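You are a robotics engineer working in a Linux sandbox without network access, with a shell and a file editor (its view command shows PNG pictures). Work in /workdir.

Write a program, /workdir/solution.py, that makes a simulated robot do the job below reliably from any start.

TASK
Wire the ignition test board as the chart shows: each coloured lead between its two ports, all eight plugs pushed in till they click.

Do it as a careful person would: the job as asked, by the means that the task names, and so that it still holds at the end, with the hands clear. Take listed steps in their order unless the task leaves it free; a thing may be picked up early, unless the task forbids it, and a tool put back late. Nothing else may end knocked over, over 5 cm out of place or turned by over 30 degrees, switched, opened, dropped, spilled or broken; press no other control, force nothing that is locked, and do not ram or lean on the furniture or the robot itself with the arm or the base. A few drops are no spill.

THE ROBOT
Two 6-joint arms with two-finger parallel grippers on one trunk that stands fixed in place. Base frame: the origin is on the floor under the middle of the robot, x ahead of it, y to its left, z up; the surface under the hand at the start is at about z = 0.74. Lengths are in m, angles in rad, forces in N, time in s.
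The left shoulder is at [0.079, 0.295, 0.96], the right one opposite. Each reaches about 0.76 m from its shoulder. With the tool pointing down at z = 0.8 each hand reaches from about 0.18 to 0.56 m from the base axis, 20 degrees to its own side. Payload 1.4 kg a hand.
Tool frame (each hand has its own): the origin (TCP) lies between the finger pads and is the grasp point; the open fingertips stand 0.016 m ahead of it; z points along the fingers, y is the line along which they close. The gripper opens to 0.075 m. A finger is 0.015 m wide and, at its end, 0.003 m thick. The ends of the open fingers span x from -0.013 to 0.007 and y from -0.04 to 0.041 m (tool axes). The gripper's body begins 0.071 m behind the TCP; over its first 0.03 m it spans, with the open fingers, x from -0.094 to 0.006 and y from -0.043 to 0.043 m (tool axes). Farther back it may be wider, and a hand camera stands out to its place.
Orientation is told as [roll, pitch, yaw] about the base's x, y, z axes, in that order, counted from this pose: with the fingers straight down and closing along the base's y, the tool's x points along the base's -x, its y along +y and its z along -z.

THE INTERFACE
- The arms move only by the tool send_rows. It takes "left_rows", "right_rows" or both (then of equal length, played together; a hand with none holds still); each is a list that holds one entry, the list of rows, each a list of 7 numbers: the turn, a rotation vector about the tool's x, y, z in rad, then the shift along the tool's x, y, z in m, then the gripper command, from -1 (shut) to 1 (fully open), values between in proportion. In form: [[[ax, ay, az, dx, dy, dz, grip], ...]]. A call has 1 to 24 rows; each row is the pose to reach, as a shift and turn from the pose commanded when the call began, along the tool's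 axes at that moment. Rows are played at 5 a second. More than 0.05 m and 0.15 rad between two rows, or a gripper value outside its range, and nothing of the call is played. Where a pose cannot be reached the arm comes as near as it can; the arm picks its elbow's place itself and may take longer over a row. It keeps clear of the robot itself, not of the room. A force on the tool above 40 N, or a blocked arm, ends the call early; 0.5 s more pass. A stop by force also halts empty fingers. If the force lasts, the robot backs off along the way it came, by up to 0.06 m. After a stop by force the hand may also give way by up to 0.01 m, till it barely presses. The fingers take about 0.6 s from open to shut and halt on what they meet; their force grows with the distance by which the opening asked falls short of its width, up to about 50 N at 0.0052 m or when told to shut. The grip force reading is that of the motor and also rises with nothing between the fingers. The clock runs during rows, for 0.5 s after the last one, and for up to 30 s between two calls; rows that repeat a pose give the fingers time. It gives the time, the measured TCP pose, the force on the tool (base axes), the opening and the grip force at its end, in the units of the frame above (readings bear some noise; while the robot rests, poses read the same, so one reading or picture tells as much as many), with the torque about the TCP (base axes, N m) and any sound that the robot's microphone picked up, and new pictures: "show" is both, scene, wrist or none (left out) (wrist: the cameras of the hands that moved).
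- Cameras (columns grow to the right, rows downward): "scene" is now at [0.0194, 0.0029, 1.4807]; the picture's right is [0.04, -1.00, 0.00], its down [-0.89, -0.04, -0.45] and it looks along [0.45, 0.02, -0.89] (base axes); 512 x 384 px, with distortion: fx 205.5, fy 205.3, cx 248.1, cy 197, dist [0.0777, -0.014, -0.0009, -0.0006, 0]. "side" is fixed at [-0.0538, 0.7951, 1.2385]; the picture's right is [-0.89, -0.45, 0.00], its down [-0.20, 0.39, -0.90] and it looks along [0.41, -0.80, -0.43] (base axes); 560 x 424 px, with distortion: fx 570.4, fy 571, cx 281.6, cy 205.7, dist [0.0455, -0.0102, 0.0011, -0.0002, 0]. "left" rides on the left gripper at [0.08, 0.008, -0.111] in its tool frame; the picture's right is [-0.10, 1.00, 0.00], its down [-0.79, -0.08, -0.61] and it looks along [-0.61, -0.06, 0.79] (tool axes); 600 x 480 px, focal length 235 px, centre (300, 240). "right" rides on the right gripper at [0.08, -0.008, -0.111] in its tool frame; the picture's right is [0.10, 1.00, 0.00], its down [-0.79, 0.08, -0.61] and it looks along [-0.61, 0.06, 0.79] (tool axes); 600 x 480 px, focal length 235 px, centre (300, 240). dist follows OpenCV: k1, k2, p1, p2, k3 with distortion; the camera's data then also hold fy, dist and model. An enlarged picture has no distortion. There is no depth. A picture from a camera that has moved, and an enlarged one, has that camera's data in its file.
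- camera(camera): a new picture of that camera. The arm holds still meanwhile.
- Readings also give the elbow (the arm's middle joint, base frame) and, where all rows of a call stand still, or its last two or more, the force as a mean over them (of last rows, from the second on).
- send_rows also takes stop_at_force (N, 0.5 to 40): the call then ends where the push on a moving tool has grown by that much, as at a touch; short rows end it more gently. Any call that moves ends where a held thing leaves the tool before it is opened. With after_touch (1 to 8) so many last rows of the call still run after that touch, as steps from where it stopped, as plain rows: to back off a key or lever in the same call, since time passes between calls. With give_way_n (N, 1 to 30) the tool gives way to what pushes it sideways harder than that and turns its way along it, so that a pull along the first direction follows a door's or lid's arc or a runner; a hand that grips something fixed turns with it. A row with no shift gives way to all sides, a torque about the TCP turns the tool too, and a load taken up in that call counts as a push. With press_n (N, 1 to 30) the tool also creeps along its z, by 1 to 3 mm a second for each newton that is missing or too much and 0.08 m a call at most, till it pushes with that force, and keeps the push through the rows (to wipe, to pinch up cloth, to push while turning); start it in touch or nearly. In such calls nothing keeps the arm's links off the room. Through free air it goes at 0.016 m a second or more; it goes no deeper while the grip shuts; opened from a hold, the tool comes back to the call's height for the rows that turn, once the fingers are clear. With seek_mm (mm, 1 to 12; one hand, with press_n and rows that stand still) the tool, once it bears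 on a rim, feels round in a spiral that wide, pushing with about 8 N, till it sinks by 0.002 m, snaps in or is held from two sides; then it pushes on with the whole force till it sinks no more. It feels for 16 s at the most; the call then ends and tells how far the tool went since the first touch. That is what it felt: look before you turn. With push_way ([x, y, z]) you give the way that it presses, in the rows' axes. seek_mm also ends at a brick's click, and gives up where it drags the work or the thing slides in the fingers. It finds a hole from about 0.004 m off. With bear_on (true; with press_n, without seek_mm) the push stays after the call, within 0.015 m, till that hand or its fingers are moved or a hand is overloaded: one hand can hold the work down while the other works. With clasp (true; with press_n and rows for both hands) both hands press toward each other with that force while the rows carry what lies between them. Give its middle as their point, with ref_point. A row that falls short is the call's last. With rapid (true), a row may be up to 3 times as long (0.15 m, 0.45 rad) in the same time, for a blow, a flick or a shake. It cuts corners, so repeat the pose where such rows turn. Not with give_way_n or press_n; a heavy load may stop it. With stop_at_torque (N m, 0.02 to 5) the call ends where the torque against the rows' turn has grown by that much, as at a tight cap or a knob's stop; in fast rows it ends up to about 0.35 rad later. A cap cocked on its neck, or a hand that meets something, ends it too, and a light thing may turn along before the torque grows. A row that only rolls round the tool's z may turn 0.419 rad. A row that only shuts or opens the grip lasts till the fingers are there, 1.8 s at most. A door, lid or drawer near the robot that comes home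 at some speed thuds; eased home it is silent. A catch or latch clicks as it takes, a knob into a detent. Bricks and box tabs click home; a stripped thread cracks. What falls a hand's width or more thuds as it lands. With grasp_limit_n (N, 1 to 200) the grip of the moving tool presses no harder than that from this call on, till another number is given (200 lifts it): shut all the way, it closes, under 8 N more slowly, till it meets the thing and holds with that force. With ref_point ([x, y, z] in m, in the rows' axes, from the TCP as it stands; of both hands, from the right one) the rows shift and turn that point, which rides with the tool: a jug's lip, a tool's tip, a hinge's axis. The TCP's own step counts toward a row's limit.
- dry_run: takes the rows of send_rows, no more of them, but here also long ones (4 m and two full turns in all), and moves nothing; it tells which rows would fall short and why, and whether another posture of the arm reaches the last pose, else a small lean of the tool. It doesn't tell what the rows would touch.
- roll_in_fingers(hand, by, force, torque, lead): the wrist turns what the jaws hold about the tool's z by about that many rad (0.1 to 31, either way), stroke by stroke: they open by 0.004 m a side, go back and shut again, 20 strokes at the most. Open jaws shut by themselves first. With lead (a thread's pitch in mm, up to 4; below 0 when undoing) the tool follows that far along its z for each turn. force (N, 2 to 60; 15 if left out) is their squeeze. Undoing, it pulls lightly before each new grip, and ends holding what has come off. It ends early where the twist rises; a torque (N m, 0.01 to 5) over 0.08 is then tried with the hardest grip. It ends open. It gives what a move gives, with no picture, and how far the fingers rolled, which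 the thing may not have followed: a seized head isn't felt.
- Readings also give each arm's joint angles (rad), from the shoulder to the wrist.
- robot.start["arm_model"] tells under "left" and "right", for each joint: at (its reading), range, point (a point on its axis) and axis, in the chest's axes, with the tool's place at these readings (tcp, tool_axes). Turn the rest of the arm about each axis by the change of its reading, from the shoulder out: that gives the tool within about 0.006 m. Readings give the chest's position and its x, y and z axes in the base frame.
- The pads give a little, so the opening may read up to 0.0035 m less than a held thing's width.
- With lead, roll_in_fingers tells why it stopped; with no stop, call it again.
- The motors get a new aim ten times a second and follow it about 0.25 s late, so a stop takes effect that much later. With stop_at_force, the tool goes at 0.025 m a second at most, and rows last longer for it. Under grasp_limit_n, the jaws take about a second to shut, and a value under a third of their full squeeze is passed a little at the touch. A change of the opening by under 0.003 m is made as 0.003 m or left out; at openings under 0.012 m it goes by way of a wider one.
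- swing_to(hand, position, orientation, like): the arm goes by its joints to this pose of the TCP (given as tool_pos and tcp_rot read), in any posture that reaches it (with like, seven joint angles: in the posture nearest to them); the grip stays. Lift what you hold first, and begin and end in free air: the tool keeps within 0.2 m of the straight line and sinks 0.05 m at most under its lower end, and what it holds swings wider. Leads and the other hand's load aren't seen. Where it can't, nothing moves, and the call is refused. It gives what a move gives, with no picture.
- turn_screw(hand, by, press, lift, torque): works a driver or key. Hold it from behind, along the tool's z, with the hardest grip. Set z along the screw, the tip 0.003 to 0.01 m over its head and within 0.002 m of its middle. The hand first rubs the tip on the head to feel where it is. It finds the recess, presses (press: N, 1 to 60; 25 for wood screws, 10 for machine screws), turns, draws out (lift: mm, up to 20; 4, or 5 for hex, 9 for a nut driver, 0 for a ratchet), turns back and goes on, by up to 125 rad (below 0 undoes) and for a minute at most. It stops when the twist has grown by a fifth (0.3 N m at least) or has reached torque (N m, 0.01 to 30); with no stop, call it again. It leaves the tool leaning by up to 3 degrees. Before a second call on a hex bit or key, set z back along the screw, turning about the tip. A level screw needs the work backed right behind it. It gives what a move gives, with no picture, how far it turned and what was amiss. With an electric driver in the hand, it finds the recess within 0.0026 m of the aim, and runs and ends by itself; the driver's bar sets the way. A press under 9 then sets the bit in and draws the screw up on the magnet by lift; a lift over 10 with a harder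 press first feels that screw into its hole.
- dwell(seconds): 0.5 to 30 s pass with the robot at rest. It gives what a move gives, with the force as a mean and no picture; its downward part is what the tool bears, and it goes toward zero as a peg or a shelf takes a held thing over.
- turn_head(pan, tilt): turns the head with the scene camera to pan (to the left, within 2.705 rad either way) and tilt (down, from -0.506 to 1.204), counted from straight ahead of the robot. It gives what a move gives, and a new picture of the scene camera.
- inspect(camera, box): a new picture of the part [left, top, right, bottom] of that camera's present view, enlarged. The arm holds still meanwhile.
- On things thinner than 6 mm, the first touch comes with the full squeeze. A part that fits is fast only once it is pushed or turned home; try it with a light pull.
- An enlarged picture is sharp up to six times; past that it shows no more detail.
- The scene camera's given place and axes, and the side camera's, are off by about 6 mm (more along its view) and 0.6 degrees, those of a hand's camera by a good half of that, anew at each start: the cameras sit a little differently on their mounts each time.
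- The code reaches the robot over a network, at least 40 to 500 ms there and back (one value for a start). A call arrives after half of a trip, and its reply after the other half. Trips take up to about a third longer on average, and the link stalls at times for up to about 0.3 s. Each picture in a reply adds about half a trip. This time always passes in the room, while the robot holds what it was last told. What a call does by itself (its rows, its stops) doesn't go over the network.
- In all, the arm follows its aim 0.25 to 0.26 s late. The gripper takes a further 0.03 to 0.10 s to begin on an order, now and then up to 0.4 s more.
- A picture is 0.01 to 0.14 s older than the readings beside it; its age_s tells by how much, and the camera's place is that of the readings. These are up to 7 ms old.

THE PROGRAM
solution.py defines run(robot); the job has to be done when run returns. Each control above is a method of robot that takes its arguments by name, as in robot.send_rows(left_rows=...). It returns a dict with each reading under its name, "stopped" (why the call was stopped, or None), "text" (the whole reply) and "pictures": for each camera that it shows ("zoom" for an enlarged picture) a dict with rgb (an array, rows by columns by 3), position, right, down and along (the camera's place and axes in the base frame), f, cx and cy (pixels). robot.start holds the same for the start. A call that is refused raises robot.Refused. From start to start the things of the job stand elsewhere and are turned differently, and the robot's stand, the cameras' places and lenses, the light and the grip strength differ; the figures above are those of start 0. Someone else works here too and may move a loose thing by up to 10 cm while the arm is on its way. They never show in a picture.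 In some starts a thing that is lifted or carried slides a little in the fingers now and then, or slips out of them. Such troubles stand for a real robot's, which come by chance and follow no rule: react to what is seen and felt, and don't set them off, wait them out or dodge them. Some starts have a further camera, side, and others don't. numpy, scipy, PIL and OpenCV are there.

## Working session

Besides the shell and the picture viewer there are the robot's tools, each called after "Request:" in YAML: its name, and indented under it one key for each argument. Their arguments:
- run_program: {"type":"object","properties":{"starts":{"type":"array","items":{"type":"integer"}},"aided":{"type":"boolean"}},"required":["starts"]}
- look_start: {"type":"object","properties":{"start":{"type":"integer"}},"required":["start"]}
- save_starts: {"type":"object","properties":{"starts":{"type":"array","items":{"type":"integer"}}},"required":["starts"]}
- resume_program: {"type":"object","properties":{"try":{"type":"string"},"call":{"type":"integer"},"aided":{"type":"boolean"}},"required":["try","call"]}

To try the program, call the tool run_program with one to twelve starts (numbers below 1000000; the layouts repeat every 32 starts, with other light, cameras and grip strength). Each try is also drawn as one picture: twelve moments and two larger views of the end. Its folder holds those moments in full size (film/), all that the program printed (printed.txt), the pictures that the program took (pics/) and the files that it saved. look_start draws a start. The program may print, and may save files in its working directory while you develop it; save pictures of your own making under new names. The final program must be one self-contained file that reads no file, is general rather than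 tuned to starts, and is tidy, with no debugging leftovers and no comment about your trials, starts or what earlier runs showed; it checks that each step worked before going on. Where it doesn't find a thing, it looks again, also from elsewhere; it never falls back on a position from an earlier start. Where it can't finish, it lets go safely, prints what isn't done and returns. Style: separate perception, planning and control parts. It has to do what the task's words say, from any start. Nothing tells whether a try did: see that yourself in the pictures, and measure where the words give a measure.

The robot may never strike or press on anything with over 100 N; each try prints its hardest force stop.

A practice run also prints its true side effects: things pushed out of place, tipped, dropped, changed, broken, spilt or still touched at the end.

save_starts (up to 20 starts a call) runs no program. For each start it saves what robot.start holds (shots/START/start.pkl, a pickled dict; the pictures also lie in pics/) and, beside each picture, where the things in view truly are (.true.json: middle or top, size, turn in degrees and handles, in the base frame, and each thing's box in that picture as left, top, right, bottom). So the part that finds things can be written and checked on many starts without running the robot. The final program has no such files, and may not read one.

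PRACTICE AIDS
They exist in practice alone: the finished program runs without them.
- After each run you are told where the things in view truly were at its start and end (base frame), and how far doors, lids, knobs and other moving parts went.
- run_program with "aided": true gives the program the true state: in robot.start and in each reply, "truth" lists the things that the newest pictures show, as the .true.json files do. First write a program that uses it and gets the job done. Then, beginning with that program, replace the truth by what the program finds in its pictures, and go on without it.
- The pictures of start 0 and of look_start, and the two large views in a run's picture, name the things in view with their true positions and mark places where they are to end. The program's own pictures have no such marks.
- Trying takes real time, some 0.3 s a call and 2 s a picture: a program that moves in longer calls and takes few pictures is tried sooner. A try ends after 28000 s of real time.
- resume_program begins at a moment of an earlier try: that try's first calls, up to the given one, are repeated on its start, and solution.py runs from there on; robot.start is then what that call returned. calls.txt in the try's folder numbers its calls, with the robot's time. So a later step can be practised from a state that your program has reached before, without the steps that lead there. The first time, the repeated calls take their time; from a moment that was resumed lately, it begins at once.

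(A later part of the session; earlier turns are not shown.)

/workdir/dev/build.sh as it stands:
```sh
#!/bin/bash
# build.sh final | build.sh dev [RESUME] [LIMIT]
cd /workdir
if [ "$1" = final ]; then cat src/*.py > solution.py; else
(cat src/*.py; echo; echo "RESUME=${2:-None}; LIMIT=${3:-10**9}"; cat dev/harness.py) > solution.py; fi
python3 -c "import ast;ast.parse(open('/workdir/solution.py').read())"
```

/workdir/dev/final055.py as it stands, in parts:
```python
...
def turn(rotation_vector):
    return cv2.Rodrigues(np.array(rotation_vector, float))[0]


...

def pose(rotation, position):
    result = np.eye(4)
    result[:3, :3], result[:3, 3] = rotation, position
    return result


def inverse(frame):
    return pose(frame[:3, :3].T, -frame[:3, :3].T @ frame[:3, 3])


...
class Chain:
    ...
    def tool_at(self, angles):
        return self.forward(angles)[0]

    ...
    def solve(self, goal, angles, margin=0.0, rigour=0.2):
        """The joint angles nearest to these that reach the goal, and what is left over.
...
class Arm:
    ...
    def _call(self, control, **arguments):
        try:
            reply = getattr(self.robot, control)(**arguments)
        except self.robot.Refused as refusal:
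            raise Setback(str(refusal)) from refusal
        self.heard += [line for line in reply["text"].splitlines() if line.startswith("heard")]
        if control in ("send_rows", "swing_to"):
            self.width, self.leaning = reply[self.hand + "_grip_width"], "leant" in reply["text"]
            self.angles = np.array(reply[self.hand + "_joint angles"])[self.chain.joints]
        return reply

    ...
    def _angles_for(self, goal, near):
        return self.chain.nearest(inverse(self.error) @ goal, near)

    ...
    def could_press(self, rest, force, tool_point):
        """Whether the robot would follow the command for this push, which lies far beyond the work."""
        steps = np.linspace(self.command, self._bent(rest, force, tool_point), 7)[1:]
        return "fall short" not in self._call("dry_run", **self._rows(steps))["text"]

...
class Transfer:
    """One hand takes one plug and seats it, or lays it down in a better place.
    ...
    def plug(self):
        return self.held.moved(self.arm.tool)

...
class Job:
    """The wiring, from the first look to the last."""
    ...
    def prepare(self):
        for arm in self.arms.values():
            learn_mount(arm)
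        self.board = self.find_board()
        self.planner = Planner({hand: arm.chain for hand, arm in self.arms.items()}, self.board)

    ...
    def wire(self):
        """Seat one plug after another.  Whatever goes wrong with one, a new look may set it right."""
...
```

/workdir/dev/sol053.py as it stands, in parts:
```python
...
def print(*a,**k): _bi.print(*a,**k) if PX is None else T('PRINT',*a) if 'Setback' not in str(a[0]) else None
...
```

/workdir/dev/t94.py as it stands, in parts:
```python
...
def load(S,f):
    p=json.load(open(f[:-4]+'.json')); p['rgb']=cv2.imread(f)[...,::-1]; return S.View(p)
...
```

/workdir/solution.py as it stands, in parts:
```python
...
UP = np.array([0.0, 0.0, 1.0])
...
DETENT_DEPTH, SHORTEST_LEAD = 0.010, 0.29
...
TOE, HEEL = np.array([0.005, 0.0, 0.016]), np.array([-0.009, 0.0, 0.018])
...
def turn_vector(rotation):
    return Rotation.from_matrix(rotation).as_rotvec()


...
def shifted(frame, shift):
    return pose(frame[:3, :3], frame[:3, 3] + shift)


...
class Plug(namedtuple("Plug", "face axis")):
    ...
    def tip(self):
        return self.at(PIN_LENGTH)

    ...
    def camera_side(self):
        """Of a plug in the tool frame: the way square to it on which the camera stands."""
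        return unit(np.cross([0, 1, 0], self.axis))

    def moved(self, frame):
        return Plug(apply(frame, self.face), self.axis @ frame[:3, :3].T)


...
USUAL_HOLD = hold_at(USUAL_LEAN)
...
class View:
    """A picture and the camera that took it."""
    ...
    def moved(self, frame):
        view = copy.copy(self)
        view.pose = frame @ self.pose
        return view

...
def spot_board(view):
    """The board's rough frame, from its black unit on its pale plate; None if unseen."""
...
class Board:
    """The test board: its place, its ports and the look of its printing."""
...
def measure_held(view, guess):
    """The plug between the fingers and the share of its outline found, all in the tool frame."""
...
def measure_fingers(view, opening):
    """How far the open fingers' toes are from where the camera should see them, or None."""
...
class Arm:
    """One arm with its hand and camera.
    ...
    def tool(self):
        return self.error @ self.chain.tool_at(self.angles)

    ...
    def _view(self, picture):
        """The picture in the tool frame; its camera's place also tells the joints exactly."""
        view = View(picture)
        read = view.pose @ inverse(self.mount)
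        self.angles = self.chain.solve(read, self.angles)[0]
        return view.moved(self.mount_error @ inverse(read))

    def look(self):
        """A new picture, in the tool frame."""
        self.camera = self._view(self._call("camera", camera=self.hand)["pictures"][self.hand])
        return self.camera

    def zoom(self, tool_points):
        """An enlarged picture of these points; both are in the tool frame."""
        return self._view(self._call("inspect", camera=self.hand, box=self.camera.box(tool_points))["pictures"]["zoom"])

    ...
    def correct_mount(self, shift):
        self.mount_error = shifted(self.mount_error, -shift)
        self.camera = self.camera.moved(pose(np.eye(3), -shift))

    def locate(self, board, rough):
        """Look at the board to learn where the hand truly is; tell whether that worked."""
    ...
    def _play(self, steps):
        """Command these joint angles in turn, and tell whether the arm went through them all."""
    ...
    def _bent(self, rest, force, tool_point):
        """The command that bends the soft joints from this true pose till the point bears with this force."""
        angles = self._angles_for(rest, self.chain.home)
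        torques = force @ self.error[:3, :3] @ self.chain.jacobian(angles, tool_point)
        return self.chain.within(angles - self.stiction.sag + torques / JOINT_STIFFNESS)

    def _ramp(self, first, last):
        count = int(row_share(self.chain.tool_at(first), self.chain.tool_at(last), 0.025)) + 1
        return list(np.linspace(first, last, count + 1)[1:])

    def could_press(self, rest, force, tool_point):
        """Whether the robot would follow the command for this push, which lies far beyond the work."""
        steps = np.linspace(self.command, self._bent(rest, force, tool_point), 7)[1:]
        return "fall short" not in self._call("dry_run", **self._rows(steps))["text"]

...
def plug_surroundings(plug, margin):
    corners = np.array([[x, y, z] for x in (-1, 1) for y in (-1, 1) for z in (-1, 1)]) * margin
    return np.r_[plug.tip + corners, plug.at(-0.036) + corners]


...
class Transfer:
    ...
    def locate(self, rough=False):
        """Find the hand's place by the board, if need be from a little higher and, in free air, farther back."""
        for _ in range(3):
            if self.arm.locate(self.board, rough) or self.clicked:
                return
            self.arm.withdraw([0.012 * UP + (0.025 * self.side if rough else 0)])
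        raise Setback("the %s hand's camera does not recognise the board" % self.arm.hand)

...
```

View /workdir/dev/out.png

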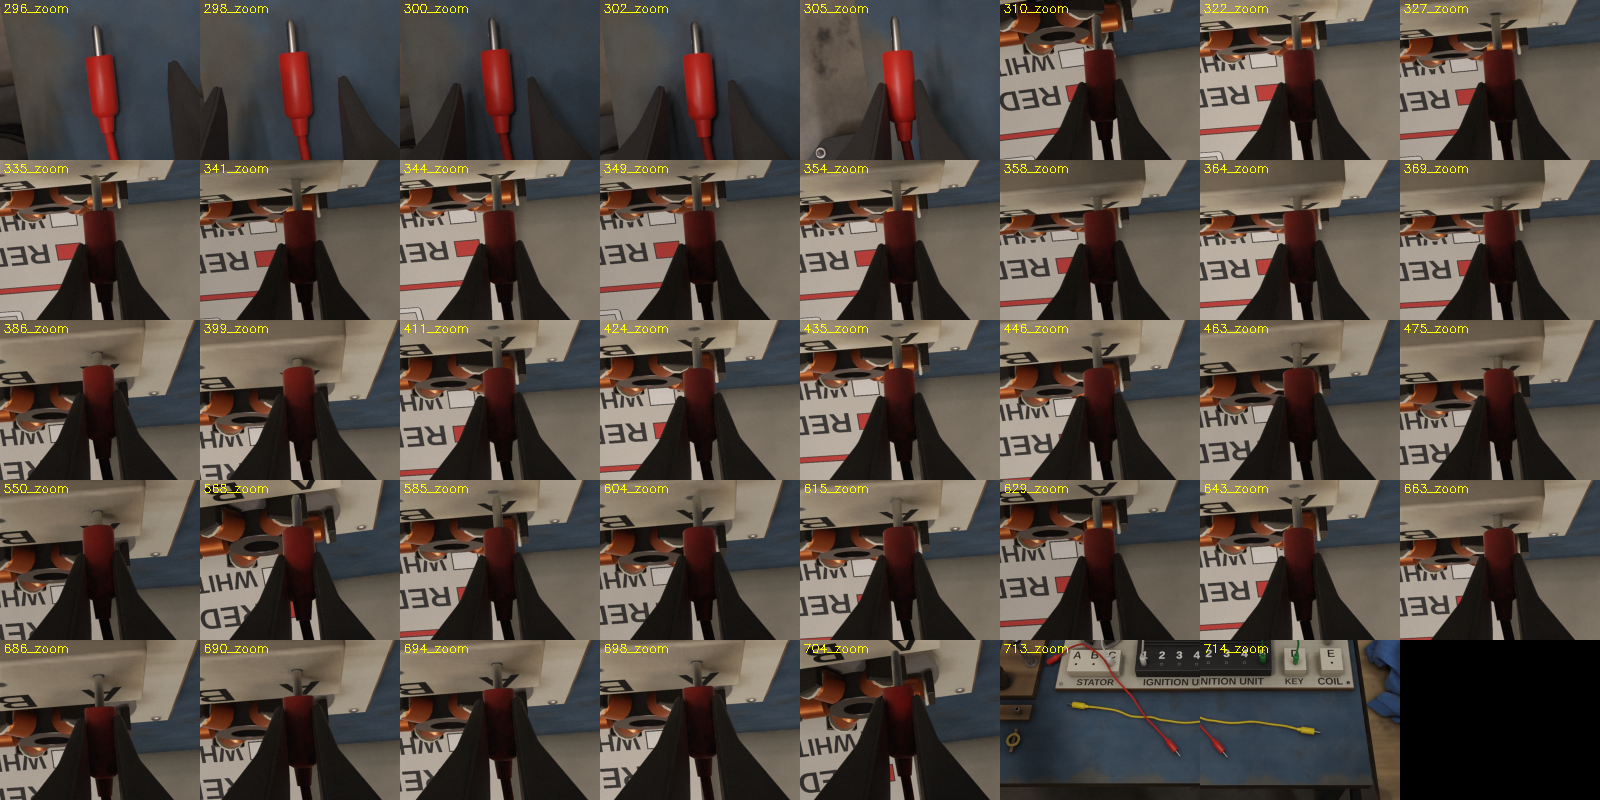

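```bash
cd /workdir; cp -r src dev/src_v9; dev/build.sh dev None 560; sed -n 1,200p dev/harness.py | cut -c1-230 | head -70; cat dev/tr.py
```

```text
# ---- dev harness ----
import pickle as _pk, glob as _glob, time as _time, traceback as _tb, os as _os
def _pack(r):
    r=dict(r); r['pictures']={k:{**p,'rgb':cv2.imencode('.png',np.asarray(p['rgb'],np.uint8),[cv2.IMWRITE_PNG_COMPRESSION,1])[1]} for k,p in r.get('pictures',{}).items()}; return r
def _unpack(r):
    r=dict(r); r['pictures']={k:{**p,'rgb':cv2.imdecode(p['rgb'],1)} for k,p in r.get('pictures',{}).items()}; return r
class Ended(BaseException): pass
class Proxy:
    def __init__(s,robot,old=None,upto=0,limit=10**9):
        s.robot,s.old,s.upto,s.limit=robot,old,upto,limit
        s.log=[old[0] if old else ('start',{},_pack(robot.start))]; s.start=_unpack(s.log[0][2]); s.last=s.start
        s.Refused=robot.Refused if robot else type('Refused',(Exception,),{})
    def __getattr__(s,name):
        def call(**kw):
            n=len(s.log)
            if n<=s.upto and n<len(s.old):
                assert s.old[n][0]==name,(n,s.old[n][0],name); s.log.append(s.old[n]); r=_unpack(s.old[n][2])
            else:
                if s.robot is None or n>s.limit: raise Ended()
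                r=getattr(s.robot,name)(**kw); s.log.append((name,kw,_pack(r)))
            s.last=r
            if name in ('send_rows','swing_to'):
                x=[l for l in r['text'].split('\n') if l.strip() and not l.startswith(('left_','right_','chest','head pan','t:','left joints','right joints','stops so','hardest'))]
                if x: T('TXT',x)
            return r
        return call
PX=None; TR=[]; VERBOSE=False
def T(*a):
    s=f'{len(PX.log)-1:3d} '+' '.join(str(x) for x in a); TR.append(s)
    if VERBOSE: _bi.print(s)
def _n(v,k=1e3,d=1): return '['+' '.join(f'{x*k:.{d}f}' for x in np.ravel(v))+']'
def _truth(colour,near):
    t=[x for x in PX.last.get('truth',[]) if x['name'].startswith(colour) and 'plug' in x['name']]
    if not t or JOB.board is None: return ''
    o=JOB.board.frame[:3,3]; true=np.round((o-[.4335,.065,.78])/.05)*.05+[.4335,.065,.78]
    p=JOB.board.local(near)+true; x=min(t,key=lambda x:np.linalg.norm(x['centre']-p))
    return f"truth-err{_n(p-x['centre'])} dip{90-x['tilt']}"
def _wrap(owner,name,after):
    f=owner[name] if isinstance(owner,dict) else getattr(owner,name)
    def g(*a,**k):
        r=f(*a,**k); after(r,*a,**k); return r
    if isinstance(owner,dict): owner[name]=g
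    else: setattr(owner,name,g)
_G=globals(); JOB=None; ST={}
def _setjob(r,job,robot):
    global JOB; JOB=job
_wrap(Job,'__init__',_setjob)
def _pl(p): return f"{_n(JOB.board.local(p.middle))} hd{np.degrees(np.arctan2(p.axis[1],p.axis[0])):.0f} dip{np.degrees(np.arcsin(-p.axis[2])):.0f}"
_wrap(_G,'measure_fingers',lambda r,*a:T('fingers',None if r is None else _n(r)))
def _choose(r,job,loose):
    ST.update(move=r,tr=None); T('CHOOSE t=%.0f'%ST.get('t',0),r.hand,r.colour,r.port,round(r.cost,2),_pl(r.plug),_truth(r.colour,r.plug.at(-.006)),_gr(r.grasp,r.plug),'crowd',[round(float(s.crowding),1) for v in loose.values() fo
def _gr(g,p): return 'lean%.0f roll%.0f c%.1f'%(np.degrees(g.held.lean),np.degrees(np.arctan2(np.cross(UP,g.side)@p.axis,UP@g.side)),g.cost)
_wrap(Job,'choose',_choose)
_wrap(Transfer,'__init__',lambda r,s,*a:ST.update(tr=s))
_wrap(Transfer,'replan',lambda r,s,p:T(' replan',_gr(s.move.grasp,p)))
_wrap(Planner,'resting_place',lambda r,*a:T('REST',_n(JOB.board.local(r[:3,3])),_n(r[:3,0],1,2)))
_wrap(_G,'match_edges',lambda r,*a,**k:ST.update(share=max(r[1],ST.get('share',0))))
def _si_(r,v,c,h):
    sh=ST.pop('share',0); port=min(JOB.board.ports,key=lambda p:np.linalg.norm(JOB.board.ports[p]-h))
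    if (r>LIKELY)!=(port in JOB.board.seated and JOB.wires[port]==c): T(' stands',c,port,round(float(r),2),'hand' if v[0].eye[2]<1.3 else '')
_wrap(_G,'standing_score',_si_)
_wrap(Job,'hand_views',lambda r,*j:T('HANDVIEWS'))
def _mp(r,view,colour,guess,*a):
    sh=ST.pop('share',0); ST.setdefault('fits',[]).append((len(PX.log)-1,view,r or guess,False)) if VERBOSE else None
    if r is None: return T('plug None',round(sh,2))
    tr=ST['tr']; h=tr.move.grasp.held; m=apply(inverse(tr.arm.tool),r.grip)-h.grip
    T(' plug',_pl(r),f'sh{sh:.2f}',_truth(colour,r.at(-.006)),'miss',_n([m@h.axis,m[1],m@h.camera_side]))
_wrap(_G,'measure_plug',_mp)
import sys,re,glob
# tr.py 040.9 [from [to]] | tr.py 040 (only troubled transfers)
arg=sys.argv[1]; lo=int(sys.argv[2]) if len(sys.argv)>2 else 0; hi=int(sys.argv[3]) if len(sys.argv)>3 else 10**9
for d in sorted(glob.glob('/workdir/runs/'+(arg.replace('.','_start') if '.' in arg else arg+'_*'))):
    rows=[]; cur=None; stage=''
    for l in open(d+'/trace.txt'):
        w=l.split()
        if len(w)<2 or not w[0].isdigit(): continue
        n=int(w[0])
        if w[1]=='CHOOSE':
            m=re.search(r'\[(\S+) (\S+) \S+\] hd(\S+) dip(\S+)',l); cur=[n,n,f"{w[3][0]}{w[4][0]}{w[5][0]} ({float(m[1]):.0f},{float(m[2]):.0f})h{m[3]}"]; rows.append(cur); stage='pick'; g=''; p=''
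            continue
        if cur is None: continue
        cur[1]=n
        if w[1]=='replan': g=w[2][4:]+'/'+w[3][4:]
        elif w[1]=='plug' and w[2]!='None': p=re.search(r'hd(\S+) dip(\S+)',l); p=f'h{p[1]}d{p[2]}'
        elif w[1]=='closein':
            m=re.search(r'\[(\S+) (\S+) (\S+)\] lean(\S+)',l); cur.append(f"{g}:{p}"+('' if w[2]=='True' else '!(%.0f,%.0f,%.0f,L%s)'%(*map(float,m.groups()[:3]),m[4])))
        elif w[1]=='held':
            h='%.0f,%.0f,L%.0f'%(float(w[2][3:]),float(w[3][4:]),float(w[5][4:]))
            if stage=='pick': cur.append(f'@{n}[{h}]'); stage=''
            elif stage=='pushed' and f>8: cur.append(f'[{h}]'); stage=''
        elif w[1]=='press': f=int(w[2]); cur.append(f'F{f}'+('s' if w[3]!='slant0.0' else '')); stage='push'
        elif w[1]=='cannot': cur.append('no'+w[2])
        elif w[1]=='loc' and stage=='push' and 'tip' in l:
            m=re.search(r'tip\[(\S+) (\S+) (\S+)\] tilt\[(\S+) (\S+)\]',l); v=list(map(float,m.groups())); cur[-1]+='>%.0f'%-v[2]+('t%.0f'%(v[3]**2+v[4]**2)**.5 if v[3]**2+v[4]**2>6 else '')+('x%.0f'%(v[0]**2+v[1]**2)**.5 if v[0]**2+v[1]**2>9 else ''); stage='pushed'
        elif w[1]=='TXT' and l.count("', '")+l.count('", ')==0 and 'TXT [\'hardest' in l: pass
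        elif w[1]=='TXT': cur.append('LEANT' if 'leant' in l else '*' if 'snap' in l and 'stopped' not in l and 'reach' not in l else f'{n}:'+('slip' if 'left the tool' in l else 'F'+re.search(r'at (\d+) N',l)[1]+'!' if 'passed its limit' in l else 'body' if 'body' in l else 'blocked' if 'blocked' in l else 'short' if 'reach' in l else l.split('TXT')[1].strip()[:40]))
        elif w[1]=='SETBACK' and 'stopped' not in l: cur.append('SB:'+'_'.join(w[2:][-4:]))
        elif w[1]=='REST': cur.append('REST(%.0f,%.0f)'%tuple(map(float,re.search(r'\[(\S+) (\S+)',l).groups())))
        elif w[1]=='NOLOC': cur.append('noloc')
        elif w[1]=='PRINT' and 'All' not in l: cur.append('P:'+'_'.join(w[2:6]))
    for r in rows:
        s=' '.join(r[2:])
        if lo<=r[0]<=hi and ('.' in arg or r[1]-r[0]>55 or 'SB' in s or '*' not in s and 'REST' not in s or 'F24' in s): print(d.split('start')[1],r[0],s[:420])
```

Request:
run_program:
  starts: [383]
  aided: true

```text
start 383: the program ran to its end; ended at 537 s after 450 calls; force stops 0; side effects: none; picture: runs/057_start383/film.png
truly, at the start (base frame, m): red lead middle [0.283, 0.029, 0.742]; red bullet plug middle [0.291, 0.228, 0.746], turned 6.0 degrees; red bullet plug middle [0.274, -0.169, 0.746], turned 177.0 degrees; white lead middle [0.321, -0.005, 0.742]; white bullet plug middle [0.32, 0.153, 0.746], turned 179.0 degrees; white bullet plug middle [0.322, -0.165, 0.746], turned 8.0 degrees; yellow lead middle [0.379, 0.089, 0.742]; yellow bullet plug middle [0.408, 0.286, 0.746], turned 170.0 degrees; yellow bullet plug middle [0.352, -0.108, 0.746], turned 152.0 degrees; green lead middle [0.406, 0.035, 0.742]; green bullet plug middle [0.406, 0.194, 0.746], turned 1.0 degrees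; green bullet plug middle [0.406, -0.124, 0.746], turned 12.0 degrees; case dowel middle [0.39, 0.4, 0.754], turned 90.0 degrees; thrust washer middle [0.332, 0.4, 0.748], turned 90.0 degrees; countershaft middle [0.5, 0.395, 0.795], turned 90.0 degrees; shift drum middle [0.45, 0.445, 0.791], turned 90.0 degrees
truly, at the end (base frame, m): red lead middle [0.488, 0.195, 0.887]; red bullet plug middle [0.483, 0.288, 0.786], turned -177.0 degrees; red bullet plug middle [0.483, 0.103, 0.786], turned -36.0 degrees; white lead middle [0.491, 0.168, 0.873]; white bullet plug middle [0.483, 0.212, 0.786], turned -176.0 degrees; white bullet plug middle [0.483, 0.141, 0.786], turned -81.0 degrees; yellow lead middle [0.491, -0.057, 0.884]; yellow bullet plug middle [0.483, 0.027, 0.786], turned -82.0 degrees; yellow bullet plug middle [0.483, -0.157, 0.786], turned 0.0 degrees; green lead middle [0.488, -0.041, 0.875]; green bullet plug middle [0.483, -0.011, 0.786], turned -103.0 degrees; green bullet plug middle [0.483, -0.08, 0.786], turned 17.0 degrees; shift drum middle [0.45, 0.445, 0.791], turned 90.0 degrees; case dowel middle [0.39, 0.45, 0.754], turned 90.0 degrees; thrust washer middle [0.332, 0.45, 0.748], turned 90.0 degrees; case dowel middle [0.39, 0.4, 0.754], turned 90.0 degrees
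seated 8 calls 451 setbacks 0 rests 1
```

```bash
cd /workdir; cp dev/final055.py solution.py; python3 dev/tr.py 057.383; grep -n "press" runs/057_start383/trace.txt | tail -12 | cut -c1-200; sed -n '/^class Stiction/,/^class Arm/p' src/e_arm.py
```

```text
383 14 lwC (-162,82)h90 33/-0:h90d-1 @28[12,7,L34] F8>2t3 F8>3 F22>10 [12,4,L32] F26>11 [12,4,L31] no28 * F28s>15t3
383 85 lw1 (-168,14)h-160 33/0:h-155d22 @99[14,7,L30] F8>1t3 F8>4 F22>10 [14,3,L25] * F26>14
383 150 rgD (-78,-184)h-92 28/6:h-90d-3 @164[12,4,L25] F8>8 * F22>14t4
383 187 rg5 (-82,42)h140 33/-6:h129d36 @202[12,10,L32] F8>8 * F22>14t3 F22>14t4
383 229 lrA (-192,158)h87 33/0:h88d1 @244[13,7,L34] F8>5 * F22>15t3
383 270 lr2 (-120,-3)h-144 28/20:h-151d9!(4,-0,-1,L22) 25/30:h-153d7 @298[9,3,L28] F8>3 F22>10 [8,-0,L25] * F26>14t5 F26>14t5
383 327 ryE (-130,-168)h-98 28/-0:h-98d-4 @339[12,6,L26] F8>7 * F22>15
383 364 ry4 (-90,53)h124 5/-6:h125d2 @381[11,3,L4] REST(-184,31)
383 389 ly4 (-184,26)h131 28/-6:h134d-1 @405[11,5,L30] F8>2t3 F8>5 * F22>15t3
144:223  press 22 slant0.0
166:260  press 8 slant0.0
170:264  press 22 slant0.0
200:310  press 8 slant0.0
203:314  press 22 slant0.0
207:318  press 26 slant0.0
209:321  press 26 slant0.0
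230:354  press 8 slant0.0
234:358  press 22 slant0.0
274:417  press 8 slant0.0
289:440  press 8 slant0.0
293:444  press 22 slant0.0
class Stiction:
    """Learns how far each joint sags and stops short of its command, and makes up for it."""

    def __init__(self, count):
        self.state = np.tile([0.0, 0.004], (count, 1))
        self.doubt = np.tile(np.diag([0.004, 0.003]) ** 2, (count, 1, 1))

    @property
    def sag(self):
        return self.state[:, 0]

    def command(self, goal, ways):
        return goal - self.sag + ways * self.state[:, 1]

    def forget(self):
        """After a change of posture the sag is another."""
        self.doubt += np.diag([0.003, 0.001]) ** 2

    def learn(self, motions, lags):
        for k, (moved, lag) in enumerate(zip(motions, lags)):
            self.doubt[k] += np.diag([0.0006, 0.0003]) ** 2
            way = np.sign(moved)
            if abs(moved) < 0.0004:
                way = np.sign(self.sag[k] - lag)
                if abs(self.sag[k] - lag) < self.state[k, 1] - 0.001:
                    continue
                lag -= way * 0.001
            slope = np.array([1.0, -way])
            gain = self.doubt[k] @ slope / (slope @ self.doubt[k] @ slope + 0.0012 ** 2)
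            self.state[k] += gain * (lag - slope @ self.state[k])
            self.doubt[k] -= np.outer(gain, slope @ self.doubt[k])
        self.state[:, 1] = np.clip(self.state[:, 1], 0.001, 0.03)


class Warp:
    """Learns how far the tool truly stands from where the motors put it, mostly since the joints' zeros are off."""

    def __init__(self, chain):
        self.chain, self.seen = chain, []

    def _slopes(self, angles):
        """How the tool turns and shifts with each unknown, by one standard deviation of that."""
        tool, points, axes = self.chain.forward(angles)
        joints = np.r_[axes.T, np.cross(axes, tool[:3, 3] - points).T] * JOINT_ZERO_DOUBT
        return np.c_[joints, 0.006 * np.eye(6)[:, 3:]]

    def learn(self, angles, error):
        place = self.chain.tool_at(angles)[:3, 3]
        self.seen.append((angles, self._slopes(angles), np.r_[turn_vector(error[:3, :3]), apply(error, place) - place]))

    def error_at(self, angles):
        """The error to expect in this posture; what was seen in like postures counts most."""
        slopes_here = self._slopes(angles)
        normal, total = np.eye(slopes_here.shape[1]), np.zeros(slopes_here.shape[1])
        for posture, slopes, change in self.seen:
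            weighted = slopes.T / (np.repeat([0.005, 0.0015], 3) * (0.1 + np.linalg.norm(posture - angles))) ** 2
            normal, total = normal + weighted @ slopes, total + weighted @ change
        return twist(slopes_here @ np.linalg.solve(normal, total), self.chain.tool_at(angles)[:3, 3])


class Arm:
```

```bash
cd /workdir; cat > dev/map.py <<'E'
import glob,sys
d='/workdir/runs/'+sys.argv[1].replace('.','_start'); lo,hi=int(sys.argv[2]),int(sys.argv[3])
num=lambda p:int(p.split('/')[-1].split('_')[0])
pics=[f.split('/')[-1][:-4] for f in sorted(glob.glob(d+'/pics/*.png'),key=num) if num(f)>0]; k=0; out=[]; last=0
for l in open(d+'/calls.txt'):
    w=l.split()
    if not w or not w[0].isdigit(): continue
    p=''
    if w[3] in('camera','inspect','turn_head'): p=pics[k]; k+=1; last=num(p)
    if lo<=last<=hi: out.append(f'{w[0]}:{w[1]}:{p or w[3]}')
print(' '.join(out))
E
python3 dev/map.py 056.383 348 402; head -3 runs/056_start383/calls.txt; sed -n '/^class Chain/,/^def /p' src/d_plan.py
```

```text
314:378.7:348_left 315:378.9:349_zoom 316:380.5:send_rows 317:380.6:351_left 318:383.3:send_rows 319:383.4:353_left 320:383.6:354_zoom 321:383.9:dry_run 322:389.3:send_rows 323:389.4:357_left 324:389.6:358_zoom 325:389.9:dry_run 326:390.0:dry_run 327:395.5:send_rows 328:395.6:363_left 329:395.8:364_zoom 330:396.1:dry_run 331:396.2:dry_run 332:401.6:send_rows 333:401.7:368_left 334:401.9:369_zoom 335:403.1:send_rows 336:404.5:send_rows 337:407.1:send_rows 338:407.2:373_zoom 339:407.4:374_zoom 340:414.1:send_rows 341:414.2:377_left 342:416.2:send_rows 343:416.3:379_left 344:417.8:send_rows 345:417.9:381_left 346:419.1:send_rows 347:419.1:383_left 348:420.2:send_rows 349:420.4:385_left 350:420.6:386_zoom 351:420.9:dry_run 352:426.4:send_rows 353:426.4:389_left 354:426.6:390_zoom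 355:427.0:dry_run 356:432.4:send_rows 357:432.5:393_left 358:432.7:394_zoom 359:433.1:dry_run 360:438.5:send_rows 361:438.6:398_left 362:438.8:399_zoom 363:441.1:send_rows 364:441.2:dry_run 365:445.0:send_rows
1 3.1 s send_rows
2 3.1 s inspect
3 4.7 s send_rows
class Chain:
    """The kinematics of one arm, from the robot's own model of it.

    offset is how far the wrist was last seen from where that model puts it.
    """

    def __init__(self, model, chest):
        self.joints = [k for k, axis in enumerate(model["axis"]) if np.any(axis)]
        self.home, self.limits, points, axes = (
            np.array(model[key], float)[self.joints] for key in ("at", "range", "point", "axis"))
        self.points, self.axes = apply(chest, points), unit(axes) @ chest[:3, :3].T
        self.tool = chest @ pose(Rotation.from_matrix(np.transpose(model["tool_axes"])).as_matrix(), model["tcp"])
        self.offset = np.zeros(3)

    def forward(self, angles):
        """The tool's pose, and each joint's point and axis."""
        motion, points, axes = np.eye(4), [], []
        for point, axis, angle in zip(self.points, self.axes, angles - self.home):
            points.append(apply(motion, point))
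            axes.append(motion[:3, :3] @ axis)
            motion = motion @ twist(np.r_[axis * angle, 0, 0, 0], point)
        return motion @ self.tool, np.array(points), np.array(axes)

    def tool_at(self, angles):
        return self.forward(angles)[0]

    def within(self, angles):
        return np.clip(angles, self.limits[:, 0] + 0.025, self.limits[:, 1] - 0.025)

    def jacobian(self, angles, tool_point):
        """How a point that rides with the tool moves with each joint."""
        tool, points, axes = self.forward(angles)
        return np.cross(axes, apply(tool, tool_point) - points).T

    def solve(self, goal, angles, margin=0.0, rigour=0.2):
        """The joint angles nearest to these that reach the goal, and what is left over.

        rigour is the length in m that a miss of one radian counts as.
        """
        low, high = self.limits[:, 0] + margin, self.limits[:, 1] - margin
        angles = np.clip(angles, low, high)
        for _ in range(25):
            tool, points, axes = self.forward(angles)
            grip = apply(tool, GRIP_POINT)
            miss = np.r_[apply(goal, GRIP_POINT) - grip, rigour * turn_vector(goal[:3, :3] @ tool[:3, :3].T)]
            slopes = np.r_[np.cross(axes, grip - points).T, rigour * axes.T]
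            for _ in range(2):
                step = np.linalg.solve(slopes.T @ slopes + 2e-3 * rigour ** 2 * np.eye(len(angles)), slopes.T @ miss)
                slopes[:, ((angles <= low) & (step < 0)) | ((angles >= high) & (step > 0))] = 0
            angles = np.clip(angles + step * min(1, 0.5 / max(np.abs(step).max(), 1e-9)), low, high)
            if np.abs(step).max() < 2e-5:
                break
        return angles, np.linalg.norm(miss)

    def nearest(self, goal, angles):
        """Joint angles for the goal; where a joint's stop is in the way, the turn gives."""
        angles, miss = self.solve(goal, angles, 0.045)
        return angles if miss < 1e-4 else self.solve(goal, angles, 0.045, 0.03)[0]

    def path(self, first, last, stride):
        """Joint angles from first to last in steps that make a row each.

        The hand turns as the joints would, and the grip goes straight if it smoothly can.
        """
        start, end = (apply(self.tool_at(angles), GRIP_POINT) for angles in (first, last))
        for straight in (True, False):
            count = max(1, int(np.linalg.norm(end - start) / stride))
            for _ in range(6):
                steps = list(np.linspace(first, last, count + 1))
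                for k in range(1, count * straight):
                    rotation = self.tool_at(steps[k])[:3, :3]
                    grip = start + k / count * (end - start)
                    steps[k] = self.nearest(pose(rotation, grip - rotation @ GRIP_POINT), steps[k])
                poses = [self.tool_at(angles) for angles in steps]
                worst = max(np.abs(np.diff(steps, axis=0)).max() / (8 * stride),
                            *(row_share(a, b, stride) for a, b in zip(poses, poses[1:])))
                if worst <= 1:
                    return steps[1:]
                count = min(max(count + 1, int(count * worst * 1.05)), 96)
        raise Setback("there is no smooth way for the arm")


def row_share(first, second, stride):
```

Request:
save_starts:
  starts: [383]

```text
shots/383: start.pkl, pics/000_scene.true.json, pics/000_right.true.json, pics/000_left.true.json, pics/000_side.true.json
```

```bash
cd /workdir; ls runs/056_start383/pics | grep png | head -14 | tr '\n' ' '; cat > dev/exp383_head.py <<'E'

import json as _j, pickle as _pk
_D='/workdir/runs/056_start383/pics/'
def _pic(n):
    j=_j.load(open(_D+n+'.json')); j['rgb']=cv2.imread(_D+n+'.png')[...,::-1]; return j
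def _n(v,k=1e3,d=1): return '['+' '.join(f'{x*k:.{d}f}' for x in np.ravel(v))+']'
class _R:
    def __init__(s,r): s.r=r; s.start=_pk.load(open('/workdir/shots/383/start.pkl','rb')); s.Refused=r.Refused; s.last=r.start
    def __getattr__(s,n):
        def f(**k):
            s.last=getattr(s.r,n)(**k); return s.last
        return f
def setup(robot):
    R=_R(robot); arm=Arm(R,'left')
    board=Board([View(_pic(n)) for n in BOARD_PICS],spot_board(View(_pic(SCENE))))
    sh=[measure_fingers(arm._view(_pic(n)),0.075) for n in ('002_zoom','004_zoom')]; print('fingers',sh)
    arm.correct_mount(sh[1]); arm.opening=0.0
    arm.look(); arm.command=arm.angles.copy()
    return R,arm,board
def report(R,arm,board,held,tag,port='A'):
    ok=arm.locate(board,True); held,share=measure_held(arm.zoom(plug_surroundings(held,0.004)),held); p=held.moved(arm.tool)
    t=[x for x in R.last.get('truth',[]) if x['name'].startswith('red') and 'plug' in x['name'] and x['centre'][2]>0.77]
    print(tag,ok,'tip',_n(p.tip-board.ports[port]),'tilt',_n(p.axis[:2],57.3),'lean%.0f out%.1f sh%.2f'%(np.degrees(held.lean),1e3*(held.face-TOE)@held.axis,share),
      'F',R.last['left_ft_force'],'q-cmd',_n(arm.angles-arm.command,57.3),[(x['centre'],x['tilt']) for x in t])
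    return held
E
cat > dev/exp383.py <<'E'
BOARD_PICS=('012_zoom','013_zoom'); SCENE='010_scene'
def run(robot):
    print(robot.start['text'][:600])
    R,arm,board=setup(robot)
    held=report(R,arm,board,USUAL_HOLD,'start'); held=report(R,arm,board,held,'start')
    print('q',_n(arm.angles,1,2),'limits',arm.chain.limits.round(2).tolist(),'err',_n(turn_vector(arm.error[:3,:3]),57.3),'side',_n(held.camera_side@arm.tool[:3,:3].T,1,2))
    for force in (22,28,36):
        p=held.moved(arm.tool); rest=shifted(arm.tool,(board.ports['A'][2]-DETENT_DEPTH-p.tip[2])*UP)
        bent,slack=arm._bent(rest,-force*UP,held.face),arm._bent(rest,np.zeros(3),held.face)
        print('could',arm.could_press(rest,-force*UP,held.face),'bent-slack',_n(bent-slack,57.3))
        arm._play(arm._ramp(arm.command,bent)+[bent]*10); print([l for l in R.last['text'].splitlines() if not l.startswith(('right','chest','head','left_j','left_e'))])
        report(R,arm,board,held,'bent%d'%force)
        arm._play(arm._ramp(bent,slack)+[slack]); held=report(R,arm,board,held,'slack')
        if arm.heard: break
E
cat src/*.py dev/exp383_head.py dev/exp383.py > solution.py
```

```text
000_left.png 000_right.png 000_scene.png 000_side.png 002_zoom.png 004_zoom.png 007_zoom.png 009_zoom.png 010_scene.png 011_zoom.png 012_zoom.png 013_zoom.png 014_zoom.png 015_zoom.png 
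```

Request:
resume_program:
  try: "056_start383"
  call: 320
  aided: true

```text
start 383: the program crashed; ended at 385 s after 3 calls; force stops 0; side effects: ig red lead a is still touched; picture: runs/059_start383/film.png
truly, at the start (base frame, m): red lead middle [0.283, 0.029, 0.742]; red bullet plug middle [0.291, 0.228, 0.746], turned 6.0 degrees; red bullet plug middle [0.274, -0.169, 0.746], turned 177.0 degrees; white lead middle [0.321, -0.005, 0.742]; white bullet plug middle [0.32, 0.153, 0.746], turned 179.0 degrees; white bullet plug middle [0.322, -0.165, 0.746], turned 8.0 degrees; yellow lead middle [0.379, 0.089, 0.742]; yellow bullet plug middle [0.408, 0.286, 0.746], turned 170.0 degrees; yellow bullet plug middle [0.352, -0.108, 0.746], turned 152.0 degrees; green lead middle [0.406, 0.035, 0.742]; green bullet plug middle [0.406, 0.194, 0.746], turned 1.0 degrees; green bullet plug middle [0.406, -0.124, 0.746], turned 12.0 degrees; case dowel middle [0.39, 0.4, 0.754], turned 90.0 degrees; thrust washer middle [0.332, 0.4, 0.748], turned 90.0 degrees; countershaft middle [0.5, 0.395, 0.795], turned 90.0 degrees; shift drum middle [0.45, 0.445, 0.791], turned 90.0 degrees
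truly, at the end (base frame, m): red lead middle [0.465, 0.184, 0.83]; red bullet plug middle [0.483, 0.288, 0.798], turned -176.0 degrees; red bullet plug middle [0.364, 0.065, 0.747], turned -27.0 degrees; white lead middle [0.49, 0.168, 0.874]; white bullet plug middle [0.483, 0.212, 0.786], turned -179.0 degrees; white bullet plug middle [0.483, 0.141, 0.786], turned -69.0 degrees; yellow lead middle [0.379, 0.089, 0.742]; yellow bullet plug middle [0.408, 0.286, 0.746], turned 162.0 degrees; yellow bullet plug middle [0.352, -0.108, 0.746], turned 170.0 degrees; green lead middle [0.486, -0.042, 0.876]; green bullet plug middle [0.483, -0.011, 0.786], turned -124.0 degrees; green bullet plug middle [0.483, -0.08, 0.786], turned 29.0 degrees; countershaft middle [0.5, 0.395, 0.795], turned 90.0 degrees; case dowel middle [0.39, 0.4, 0.754], turned 90.0 degrees; shift drum middle [0.45, 0.445, 0.791], turned 90.0 degrees; main shaft middle [0.55, 0.445, 0.803], turned 90.0 degrees
5.05 times; it has an f, cx and cy of its own
fingers [array([-0.00124331, -0.00107976, -0.0030526 ]), array([-0.00131711, -0.00100797, -0.00265546])]
Traceback (most recent call last):
  File "solution.py", line 2056, in run
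    held=report(R,arm,board,USUAL_HOLD,'start'); held=report(R,arm,board,held,'start')
  File "solution.py", line 2050, in report
    'F',R.last['left_ft_force'],'q-cmd',_n(arm.angles-arm.command,57.3),[(x['centre'],x['tilt']) for x in t])
        ~~~~~~^^^^^^^^^^^^^^^^^
KeyError: 'left_ft_force'
```

```bash
cd /workdir; sed -i "s/R.last\['left_ft_force'\]/R.last.get('left_ft_force')/" dev/exp383_head.py; cat src/*.py dev/exp383_head.py dev/exp383.py > solution.py
```

```text
(no output)
```

Request:
resume_program:
  try: "056_start383"
  call: 320
  aided: true

```text
start 383: the program crashed; ended at 391 s after 10 calls; force stops 0; side effects: ig red lead a is still touched; picture: runs/060_start383/film.png
truly, at the start (base frame, m): red lead middle [0.283, 0.029, 0.742]; red bullet plug middle [0.291, 0.228, 0.746], turned 6.0 degrees; red bullet plug middle [0.274, -0.169, 0.746], turned 177.0 degrees; white lead middle [0.321, -0.005, 0.742]; white bullet plug middle [0.32, 0.153, 0.746], turned 179.0 degrees; white bullet plug middle [0.322, -0.165, 0.746], turned 8.0 degrees; yellow lead middle [0.379, 0.089, 0.742]; yellow bullet plug middle [0.408, 0.286, 0.746], turned 170.0 degrees; yellow bullet plug middle [0.352, -0.108, 0.746], turned 152.0 degrees; green lead middle [0.406, 0.035, 0.742]; green bullet plug middle [0.406, 0.194, 0.746], turned 1.0 degrees; green bullet plug middle [0.406, -0.124, 0.746], turned 12.0 degrees; case dowel middle [0.39, 0.4, 0.754], turned 90.0 degrees; thrust washer middle [0.332, 0.4, 0.748], turned 90.0 degrees; countershaft middle [0.5, 0.395, 0.795], turned 90.0 degrees; shift drum middle [0.45, 0.445, 0.791], turned 90.0 degrees
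truly, at the end (base frame, m): red lead middle [0.465, 0.185, 0.826]; red bullet plug middle [0.483, 0.288, 0.786], turned -175.0 degrees; red bullet plug middle [0.364, 0.065, 0.747], turned -27.0 degrees; white lead middle [0.49, 0.168, 0.873]; white bullet plug middle [0.483, 0.212, 0.786], turned -179.0 degrees; white bullet plug middle [0.483, 0.141, 0.786], turned -69.0 degrees; yellow lead middle [0.379, 0.089, 0.742]; yellow bullet plug middle [0.408, 0.286, 0.746], turned 162.0 degrees; yellow bullet plug middle [0.352, -0.108, 0.746], turned 170.0 degrees; green lead middle [0.486, -0.042, 0.876]; green bullet plug middle [0.483, -0.011, 0.786], turned -124.0 degrees; green bullet plug middle [0.483, -0.08, 0.786], turned 29.0 degrees; countershaft middle [0.5, 0.395, 0.795], turned 90.0 degrees; case dowel middle [0.39, 0.4, 0.754], turned 90.0 degrees; shift drum middle [0.45, 0.445, 0.791], turned 90.0 degrees; main shaft middle [0.55, 0.445, 0.803], turned 90.0 degrees
cy of its own
fingers [array([-0.00124331, -0.00107976, -0.0030526 ]), array([-0.00131711, -0.00100797, -0.00265546])]
start True tip [1.5 -0.1 -2.9] tilt [-1.8 0.3] lean33 out11.6 sh0.70 F None q-cmd [-0.0 -0.0 -0.0 0.0 -0.0 -0.0] [([0.483, 0.288, 0.798], 0)]
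start True tip [2.1 -0.1 -2.9] tilt [-1.3 0.3] lean33 out11.7 sh0.70 F None q-cmd [-0.0 -0.0 -0.0 0.0 -0.0 -0.0] [([0.483, 0.288, 0.798], 0)]
q [0.01 0.30 2.58 -0.80 1.54 0.05] limits [[-2.58, 3.02], [-1.54, 2.06], [0.03, 3.05], [-1.54, 1.54], [0.03, 3.11], [-2.06, 2.06]] err [3.6 5.1 0.7] side [-1.00 -0.00 0.02]
could True bent-slack [0.4 6.2 4.5 24.1 -0.9 -0.0]
['t: 390.3', 'left_tool_pos: [0.467, 0.2895, 0.822]', 'left_tcp_rot: [-0.101, -1.046, 0.084]', 'left_ft_force: [-5.7, 0.3, 7.3]', 'left_mean force: [5.64, 1.23, 15.39]', 'left_wrist_torque: [0.01, 0.17, 0.03]', 'left_grip_width: 0.0106', 'left_grip_force: 51.9', "left joints allow a turn about the tool's z of: [2.094, -2.094]", 'heard: snap', 'stops so far: 2', 'stopped in row 18 (left hand): the arm was blocked; the commanded pose is now the measured one']
bent22 True tip [2.5 -0.3 -14.7] tilt [-1.2 0.6] lean34 out11.7 sh0.43 F None q-cmd [0.1 0.2 -0.2 0.1 0.0 0.0] [([0.483, 0.288, 0.786], 1)]
Traceback (most recent call last):
  File "solution.py", line 1283, in _call
    reply = getattr(self.robot, control)(**arguments)
  File "solution.py", line 2037, in f
    s.last=getattr(s.r,n)(**k); return s.last
           ~~~~~~~~~~~~~~^^^^^
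Refused: row 1 steps farther than a row can; nothing moved

The above exception was the direct cause of the following exception:

Traceback (most recent call last):
  File "solution.py", line 2064, in run
    arm._play(arm._ramp(bent,slack)+[slack]); held=report(R,arm,board,held,'slack')
    ~~~~~~~~~^^^^^^^^^^^^^^^^^^^^^^^^^^^^^^^
  File "solution.py", line 1351, in _play
    reply = self._call("send_rows", **self._rows(steps[first:first + MOST_ROWS]))
  File "solution.py", line 1285, in _call
    raise Setback(str(refusal)) from refusal
<run_path>.Setback: row 1 steps farther than a row can; nothing moved
```

```bash
cd /workdir; cp dev/final055.py solution.py; tail -22 dev/harness.py | cut -c1-220; cat > dev/replay.py <<'E'
import sys,glob,json,pickle,cv2,numpy as np
# replay.py 056.383 source.py lastcall : rough offline replay of a final-build run from its pictures
name,src,last=sys.argv[1],sys.argv[2],int(sys.argv[3]); d='/workdir/runs/'+name.replace('.','_start')
exec(open(src).read())
num=lambda p:int(p.split('/')[-1].split('_')[0])
pics=[f[:-4] for f in sorted(glob.glob(d+'/pics/*.png'),key=num) if num(f)>0]; calls=[None]; k=0
for l in open(d+'/calls.txt'):
    w=l.split(); p=None
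    if w[3] in('camera','inspect','turn_head'): p=pics[k]; k+=1
    calls.append((w[3],p))
calls+=[('end',None)]*9
class Stop(BaseException): pass
class Fake:
    Refused=type('Refused',(Exception,),{})
    def __init__(s): s.start=pickle.load(open('/workdir/shots/%s/start.pkl'%name.split('.')[1],'rb')); s.n=0; s.firm=False
    def __getattr__(s,what):
        def f(**k):
            s.n+=1
            if s.n>last: raise Stop()
            if calls[s.n][0]!=what: print('DERAIL',s.n,what,calls[s.n-2:s.n+3]); raise Stop()
            p=calls[s.n][1]
            if p:
                j=json.load(open(p+'.json')); j['rgb']=cv2.imread(p+'.png')[...,::-1]; return {'text':'','pictures':{p.split('_')[-1]:j}}
            if what=='dry_run': return {'text':'fall short' if calls[s.n+1][0]=='dry_run' else ''}
            hand=k.get('hand') or next(iter(k)).split('_')[0]; arm=JOB.arms[hand]; r=np.array(k[hand+'_rows'][0][-1])
            goal=arm.chain.tool_at(arm.command)@pose(turn(r[:3]),r[3:6]); q=arm.chain.solve(goal,arm.command)[0]
            p=calls[s.n+1][1]
            if p:
                j=json.load(open(p+'.json'))
                if j['position'][2]<1.3:
                    j['rgb']=np.zeros((2,2,3)); q=arm.chain.solve(View(j).pose@inverse(arm.mount),q)[0]
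            full=np.zeros(7); full[arm.chain.joints]=q
            snap=s.firm and calls[s.n+1][0]=='camera' and calls[s.n+2][0]!='inspect'; s.firm=False
            return {'text':'heard: snap' if snap else '',hand+'_grip_width':max(arm.opening,0.0106),hand+'_joint angles':full}
        return f
R=Fake(); JOB=Job(R)
def _n(v,k=1e3,d=1): return '['+' '.join(f'{x*k:.{d}f}' for x in np.ravel(v))+']'
_press=Arm.press
def press(a,rest,force,pt,rows):
    R.firm=np.linalg.norm(force)>12
    print(R.n,a.hand,'press',_n(force,1,0),'sag',_n(a.stiction.sag,57.3),'stick',_n(a.stiction.state[:,1],57.3),'err',_n(turn_vector(a.error[:3,:3]),57.3),'q',_n(a.angles,1,2),'rest-q',_n(a._angles_for(rest,a.chain.home)-a.angles,57.3))
    return _press(a,rest,force,pt,rows)
Arm.press=press
_loc=Transfer.locate
def loc(t,rough=False):
    _loc(t,rough)
    if t.held is not None and R.n>=int(sys.argv[4]): print(R.n,'  tip',_n(t.plug.tip-t.hole),'tilt',_n(t.plug.axis[:2],57.3),'q-cmd',_n(t.arm.angles-t.arm.command,57.3))
Transfer.locate=loc
try: JOB.prepare(); JOB.wire()
except Stop: print('stopped at',R.n)
E
python3 dev/replay.py 056.383 dev/final055.py 362 275 2>&1 | cut -c1-230 | tail -60
```

```text
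            L=_pk.load(open(d,'rb')) if ns else None
            for n in ns:
                if n>=len(L): continue
                r=next(e[2] for e in L[n::-1] if 'left_tool_pos' in e[2])
                best.append((sum(np.abs(np.subtract(r[k],st[k])).sum() for k in ('left_tool_pos','right_tool_pos'))+.01*abs(ts[n]-st['t'])+(set(L[n][2].get('pictures',{}))!=set(st['pictures']))*.002,-n,d))
        _,n,d=min(best); resume=(d.split('/')[-2].replace('_start','.'),-n); _bi.print('resuming',resume,round(_,4))
    PX=Proxy(robot,load_log(resume[0]),resume[1],limit) if resume else Proxy(robot,limit=limit)
    try: _run(PX)
    except Ended: T('ended')
    except Exception: T(_tb.format_exc()[-500:] if "Setback" not in _tb.format_exc()[-200:] else "gave up"); _bi.print(TR[-1][-150:])
    finally:
        if JOB and JOB.board: _bi.print('seated',len(JOB.board.seated),'calls',len(PX.log),'setbacks',sum('SETBACK' in x for x in TR),'rests',sum('REST' in x for x in TR))
        if robot is not None:
            _pk.dump(PX.log,open('log2.pkl','wb')); open('trace.txt','w').write('\n'.join(TR)+'\n')
BLIND=[]
_lp=Job.loose_plugs
def _loose(self,views,colour,*a):
    if BLIND and len(PX.log)>BLIND[0] and views[0].eye[2]>1.3: return []
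    r=_lp(self,views,colour,*a)
    if BLIND and len(PX.log)>BLIND[0]: T('found',colour,[_pl(s.plug)+_truth(colour,s.plug.at(-.006)) for s in r])
    return r
Job.loose_plugs=_loose
Traceback (most recent call last):
  File "/workdir/dev/replay.py", line 49, in <module>
    try: JOB.prepare(); JOB.wire()
         ~~~~~~~~~~~^^
  File "<string>", line 1910, in prepare
  File "<string>", line 1491, in learn_mount
  File "<string>", line 1478, in park
  File "<string>", line 1379, in travel
  File "<string>", line 1354, in _play
KeyError: 'stopped'
```

```bash
cd /workdir; sed -i "s/return {'text':'heard: snap' if snap else '',/return {'stopped':None,'text':'heard: snap' if snap else '',/" dev/replay.py; python3 dev/replay.py 056.383 dev/final055.py 362 275 2>&1 | cut -c1-230 | tail -50
```

```text
42 left press [-0 -0 -8] sag [-0.1 0.3 -0.1 -0.3 -0.2 -0.1] stick [0.1 0.2 0.3 0.1 0.1 0.1] err [5.2 4.2 0.6] q [0.28 0.33 2.52 -0.76 1.76 0.20] rest-q [0.0 0.9 0.0 -0.9 0.0 0.0]
46 left press [-0 -0 -22] sag [-0.1 0.3 -0.1 -0.3 -0.2 -0.1] stick [0.1 0.2 0.3 0.1 0.1 0.1] err [5.2 4.2 0.6] q [0.28 0.35 2.52 -0.76 1.77 0.21] rest-q [0.1 1.4 0.0 -1.4 0.1 0.0]
50 left press [-0 -0 -26] sag [-0.1 0.3 -0.1 -0.3 -0.2 -0.1] stick [0.1 0.2 0.3 0.1 0.1 0.1] err [5.2 4.2 0.6] q [0.29 0.37 2.52 -0.78 1.79 0.21] rest-q [-0.0 -0.1 -0.0 0.1 -0.0 -0.0]
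84 left press [-0 -0 -8] sag [-0.2 0.7 -0.3 -0.7 -0.1 -0.3] stick [0.1 0.2 0.3 0.1 0.1 0.2] err [6.2 3.4 0.7] q [0.51 0.41 2.44 -0.76 1.96 0.32] rest-q [0.0 0.8 -0.0 -0.7 0.0 0.0]
88 left press [-0 -0 -22] sag [-0.2 0.7 -0.3 -0.7 -0.1 -0.3] stick [0.1 0.2 0.3 0.1 0.1 0.2] err [6.3 3.3 0.6] q [0.51 0.43 2.43 -0.77 1.97 0.33] rest-q [0.1 1.3 -0.0 -1.3 0.1 0.0]
92 left press [-0 -0 -26] sag [-0.2 0.7 -0.3 -0.7 -0.1 -0.3] stick [0.1 0.2 0.3 0.1 0.1 0.2] err [6.2 3.4 0.4] q [0.51 0.44 2.43 -0.76 1.96 0.33] rest-q [-0.0 -0.0 0.0 0.0 -0.0 -0.0]
DERAIL 95 dry_run [('send_rows', None), ('camera', '/workdir/runs/056_start383/pics/109_left'), ('send_rows', None), ('send_rows', None), ('send_rows', None)]
95 left press [0 0 0] sag [-0.2 0.7 -0.3 -0.7 -0.1 -0.3] stick [0.1 0.2 0.3 0.1 0.1 0.2] err [6.2 3.5 0.5] q [0.51 0.44 2.42 -0.73 1.95 0.33] rest-q [-0.4 -7.0 -0.3 7.2 -0.3 -0.2]
DERAIL 98 send_rows [('send_rows', None), ('send_rows', None), ('inspect', '/workdir/runs/056_start383/pics/114_zoom'), ('inspect', '/workdir/runs/056_start383/pics/115_zoom'), ('send_rows', None)]
stopped at 98
```

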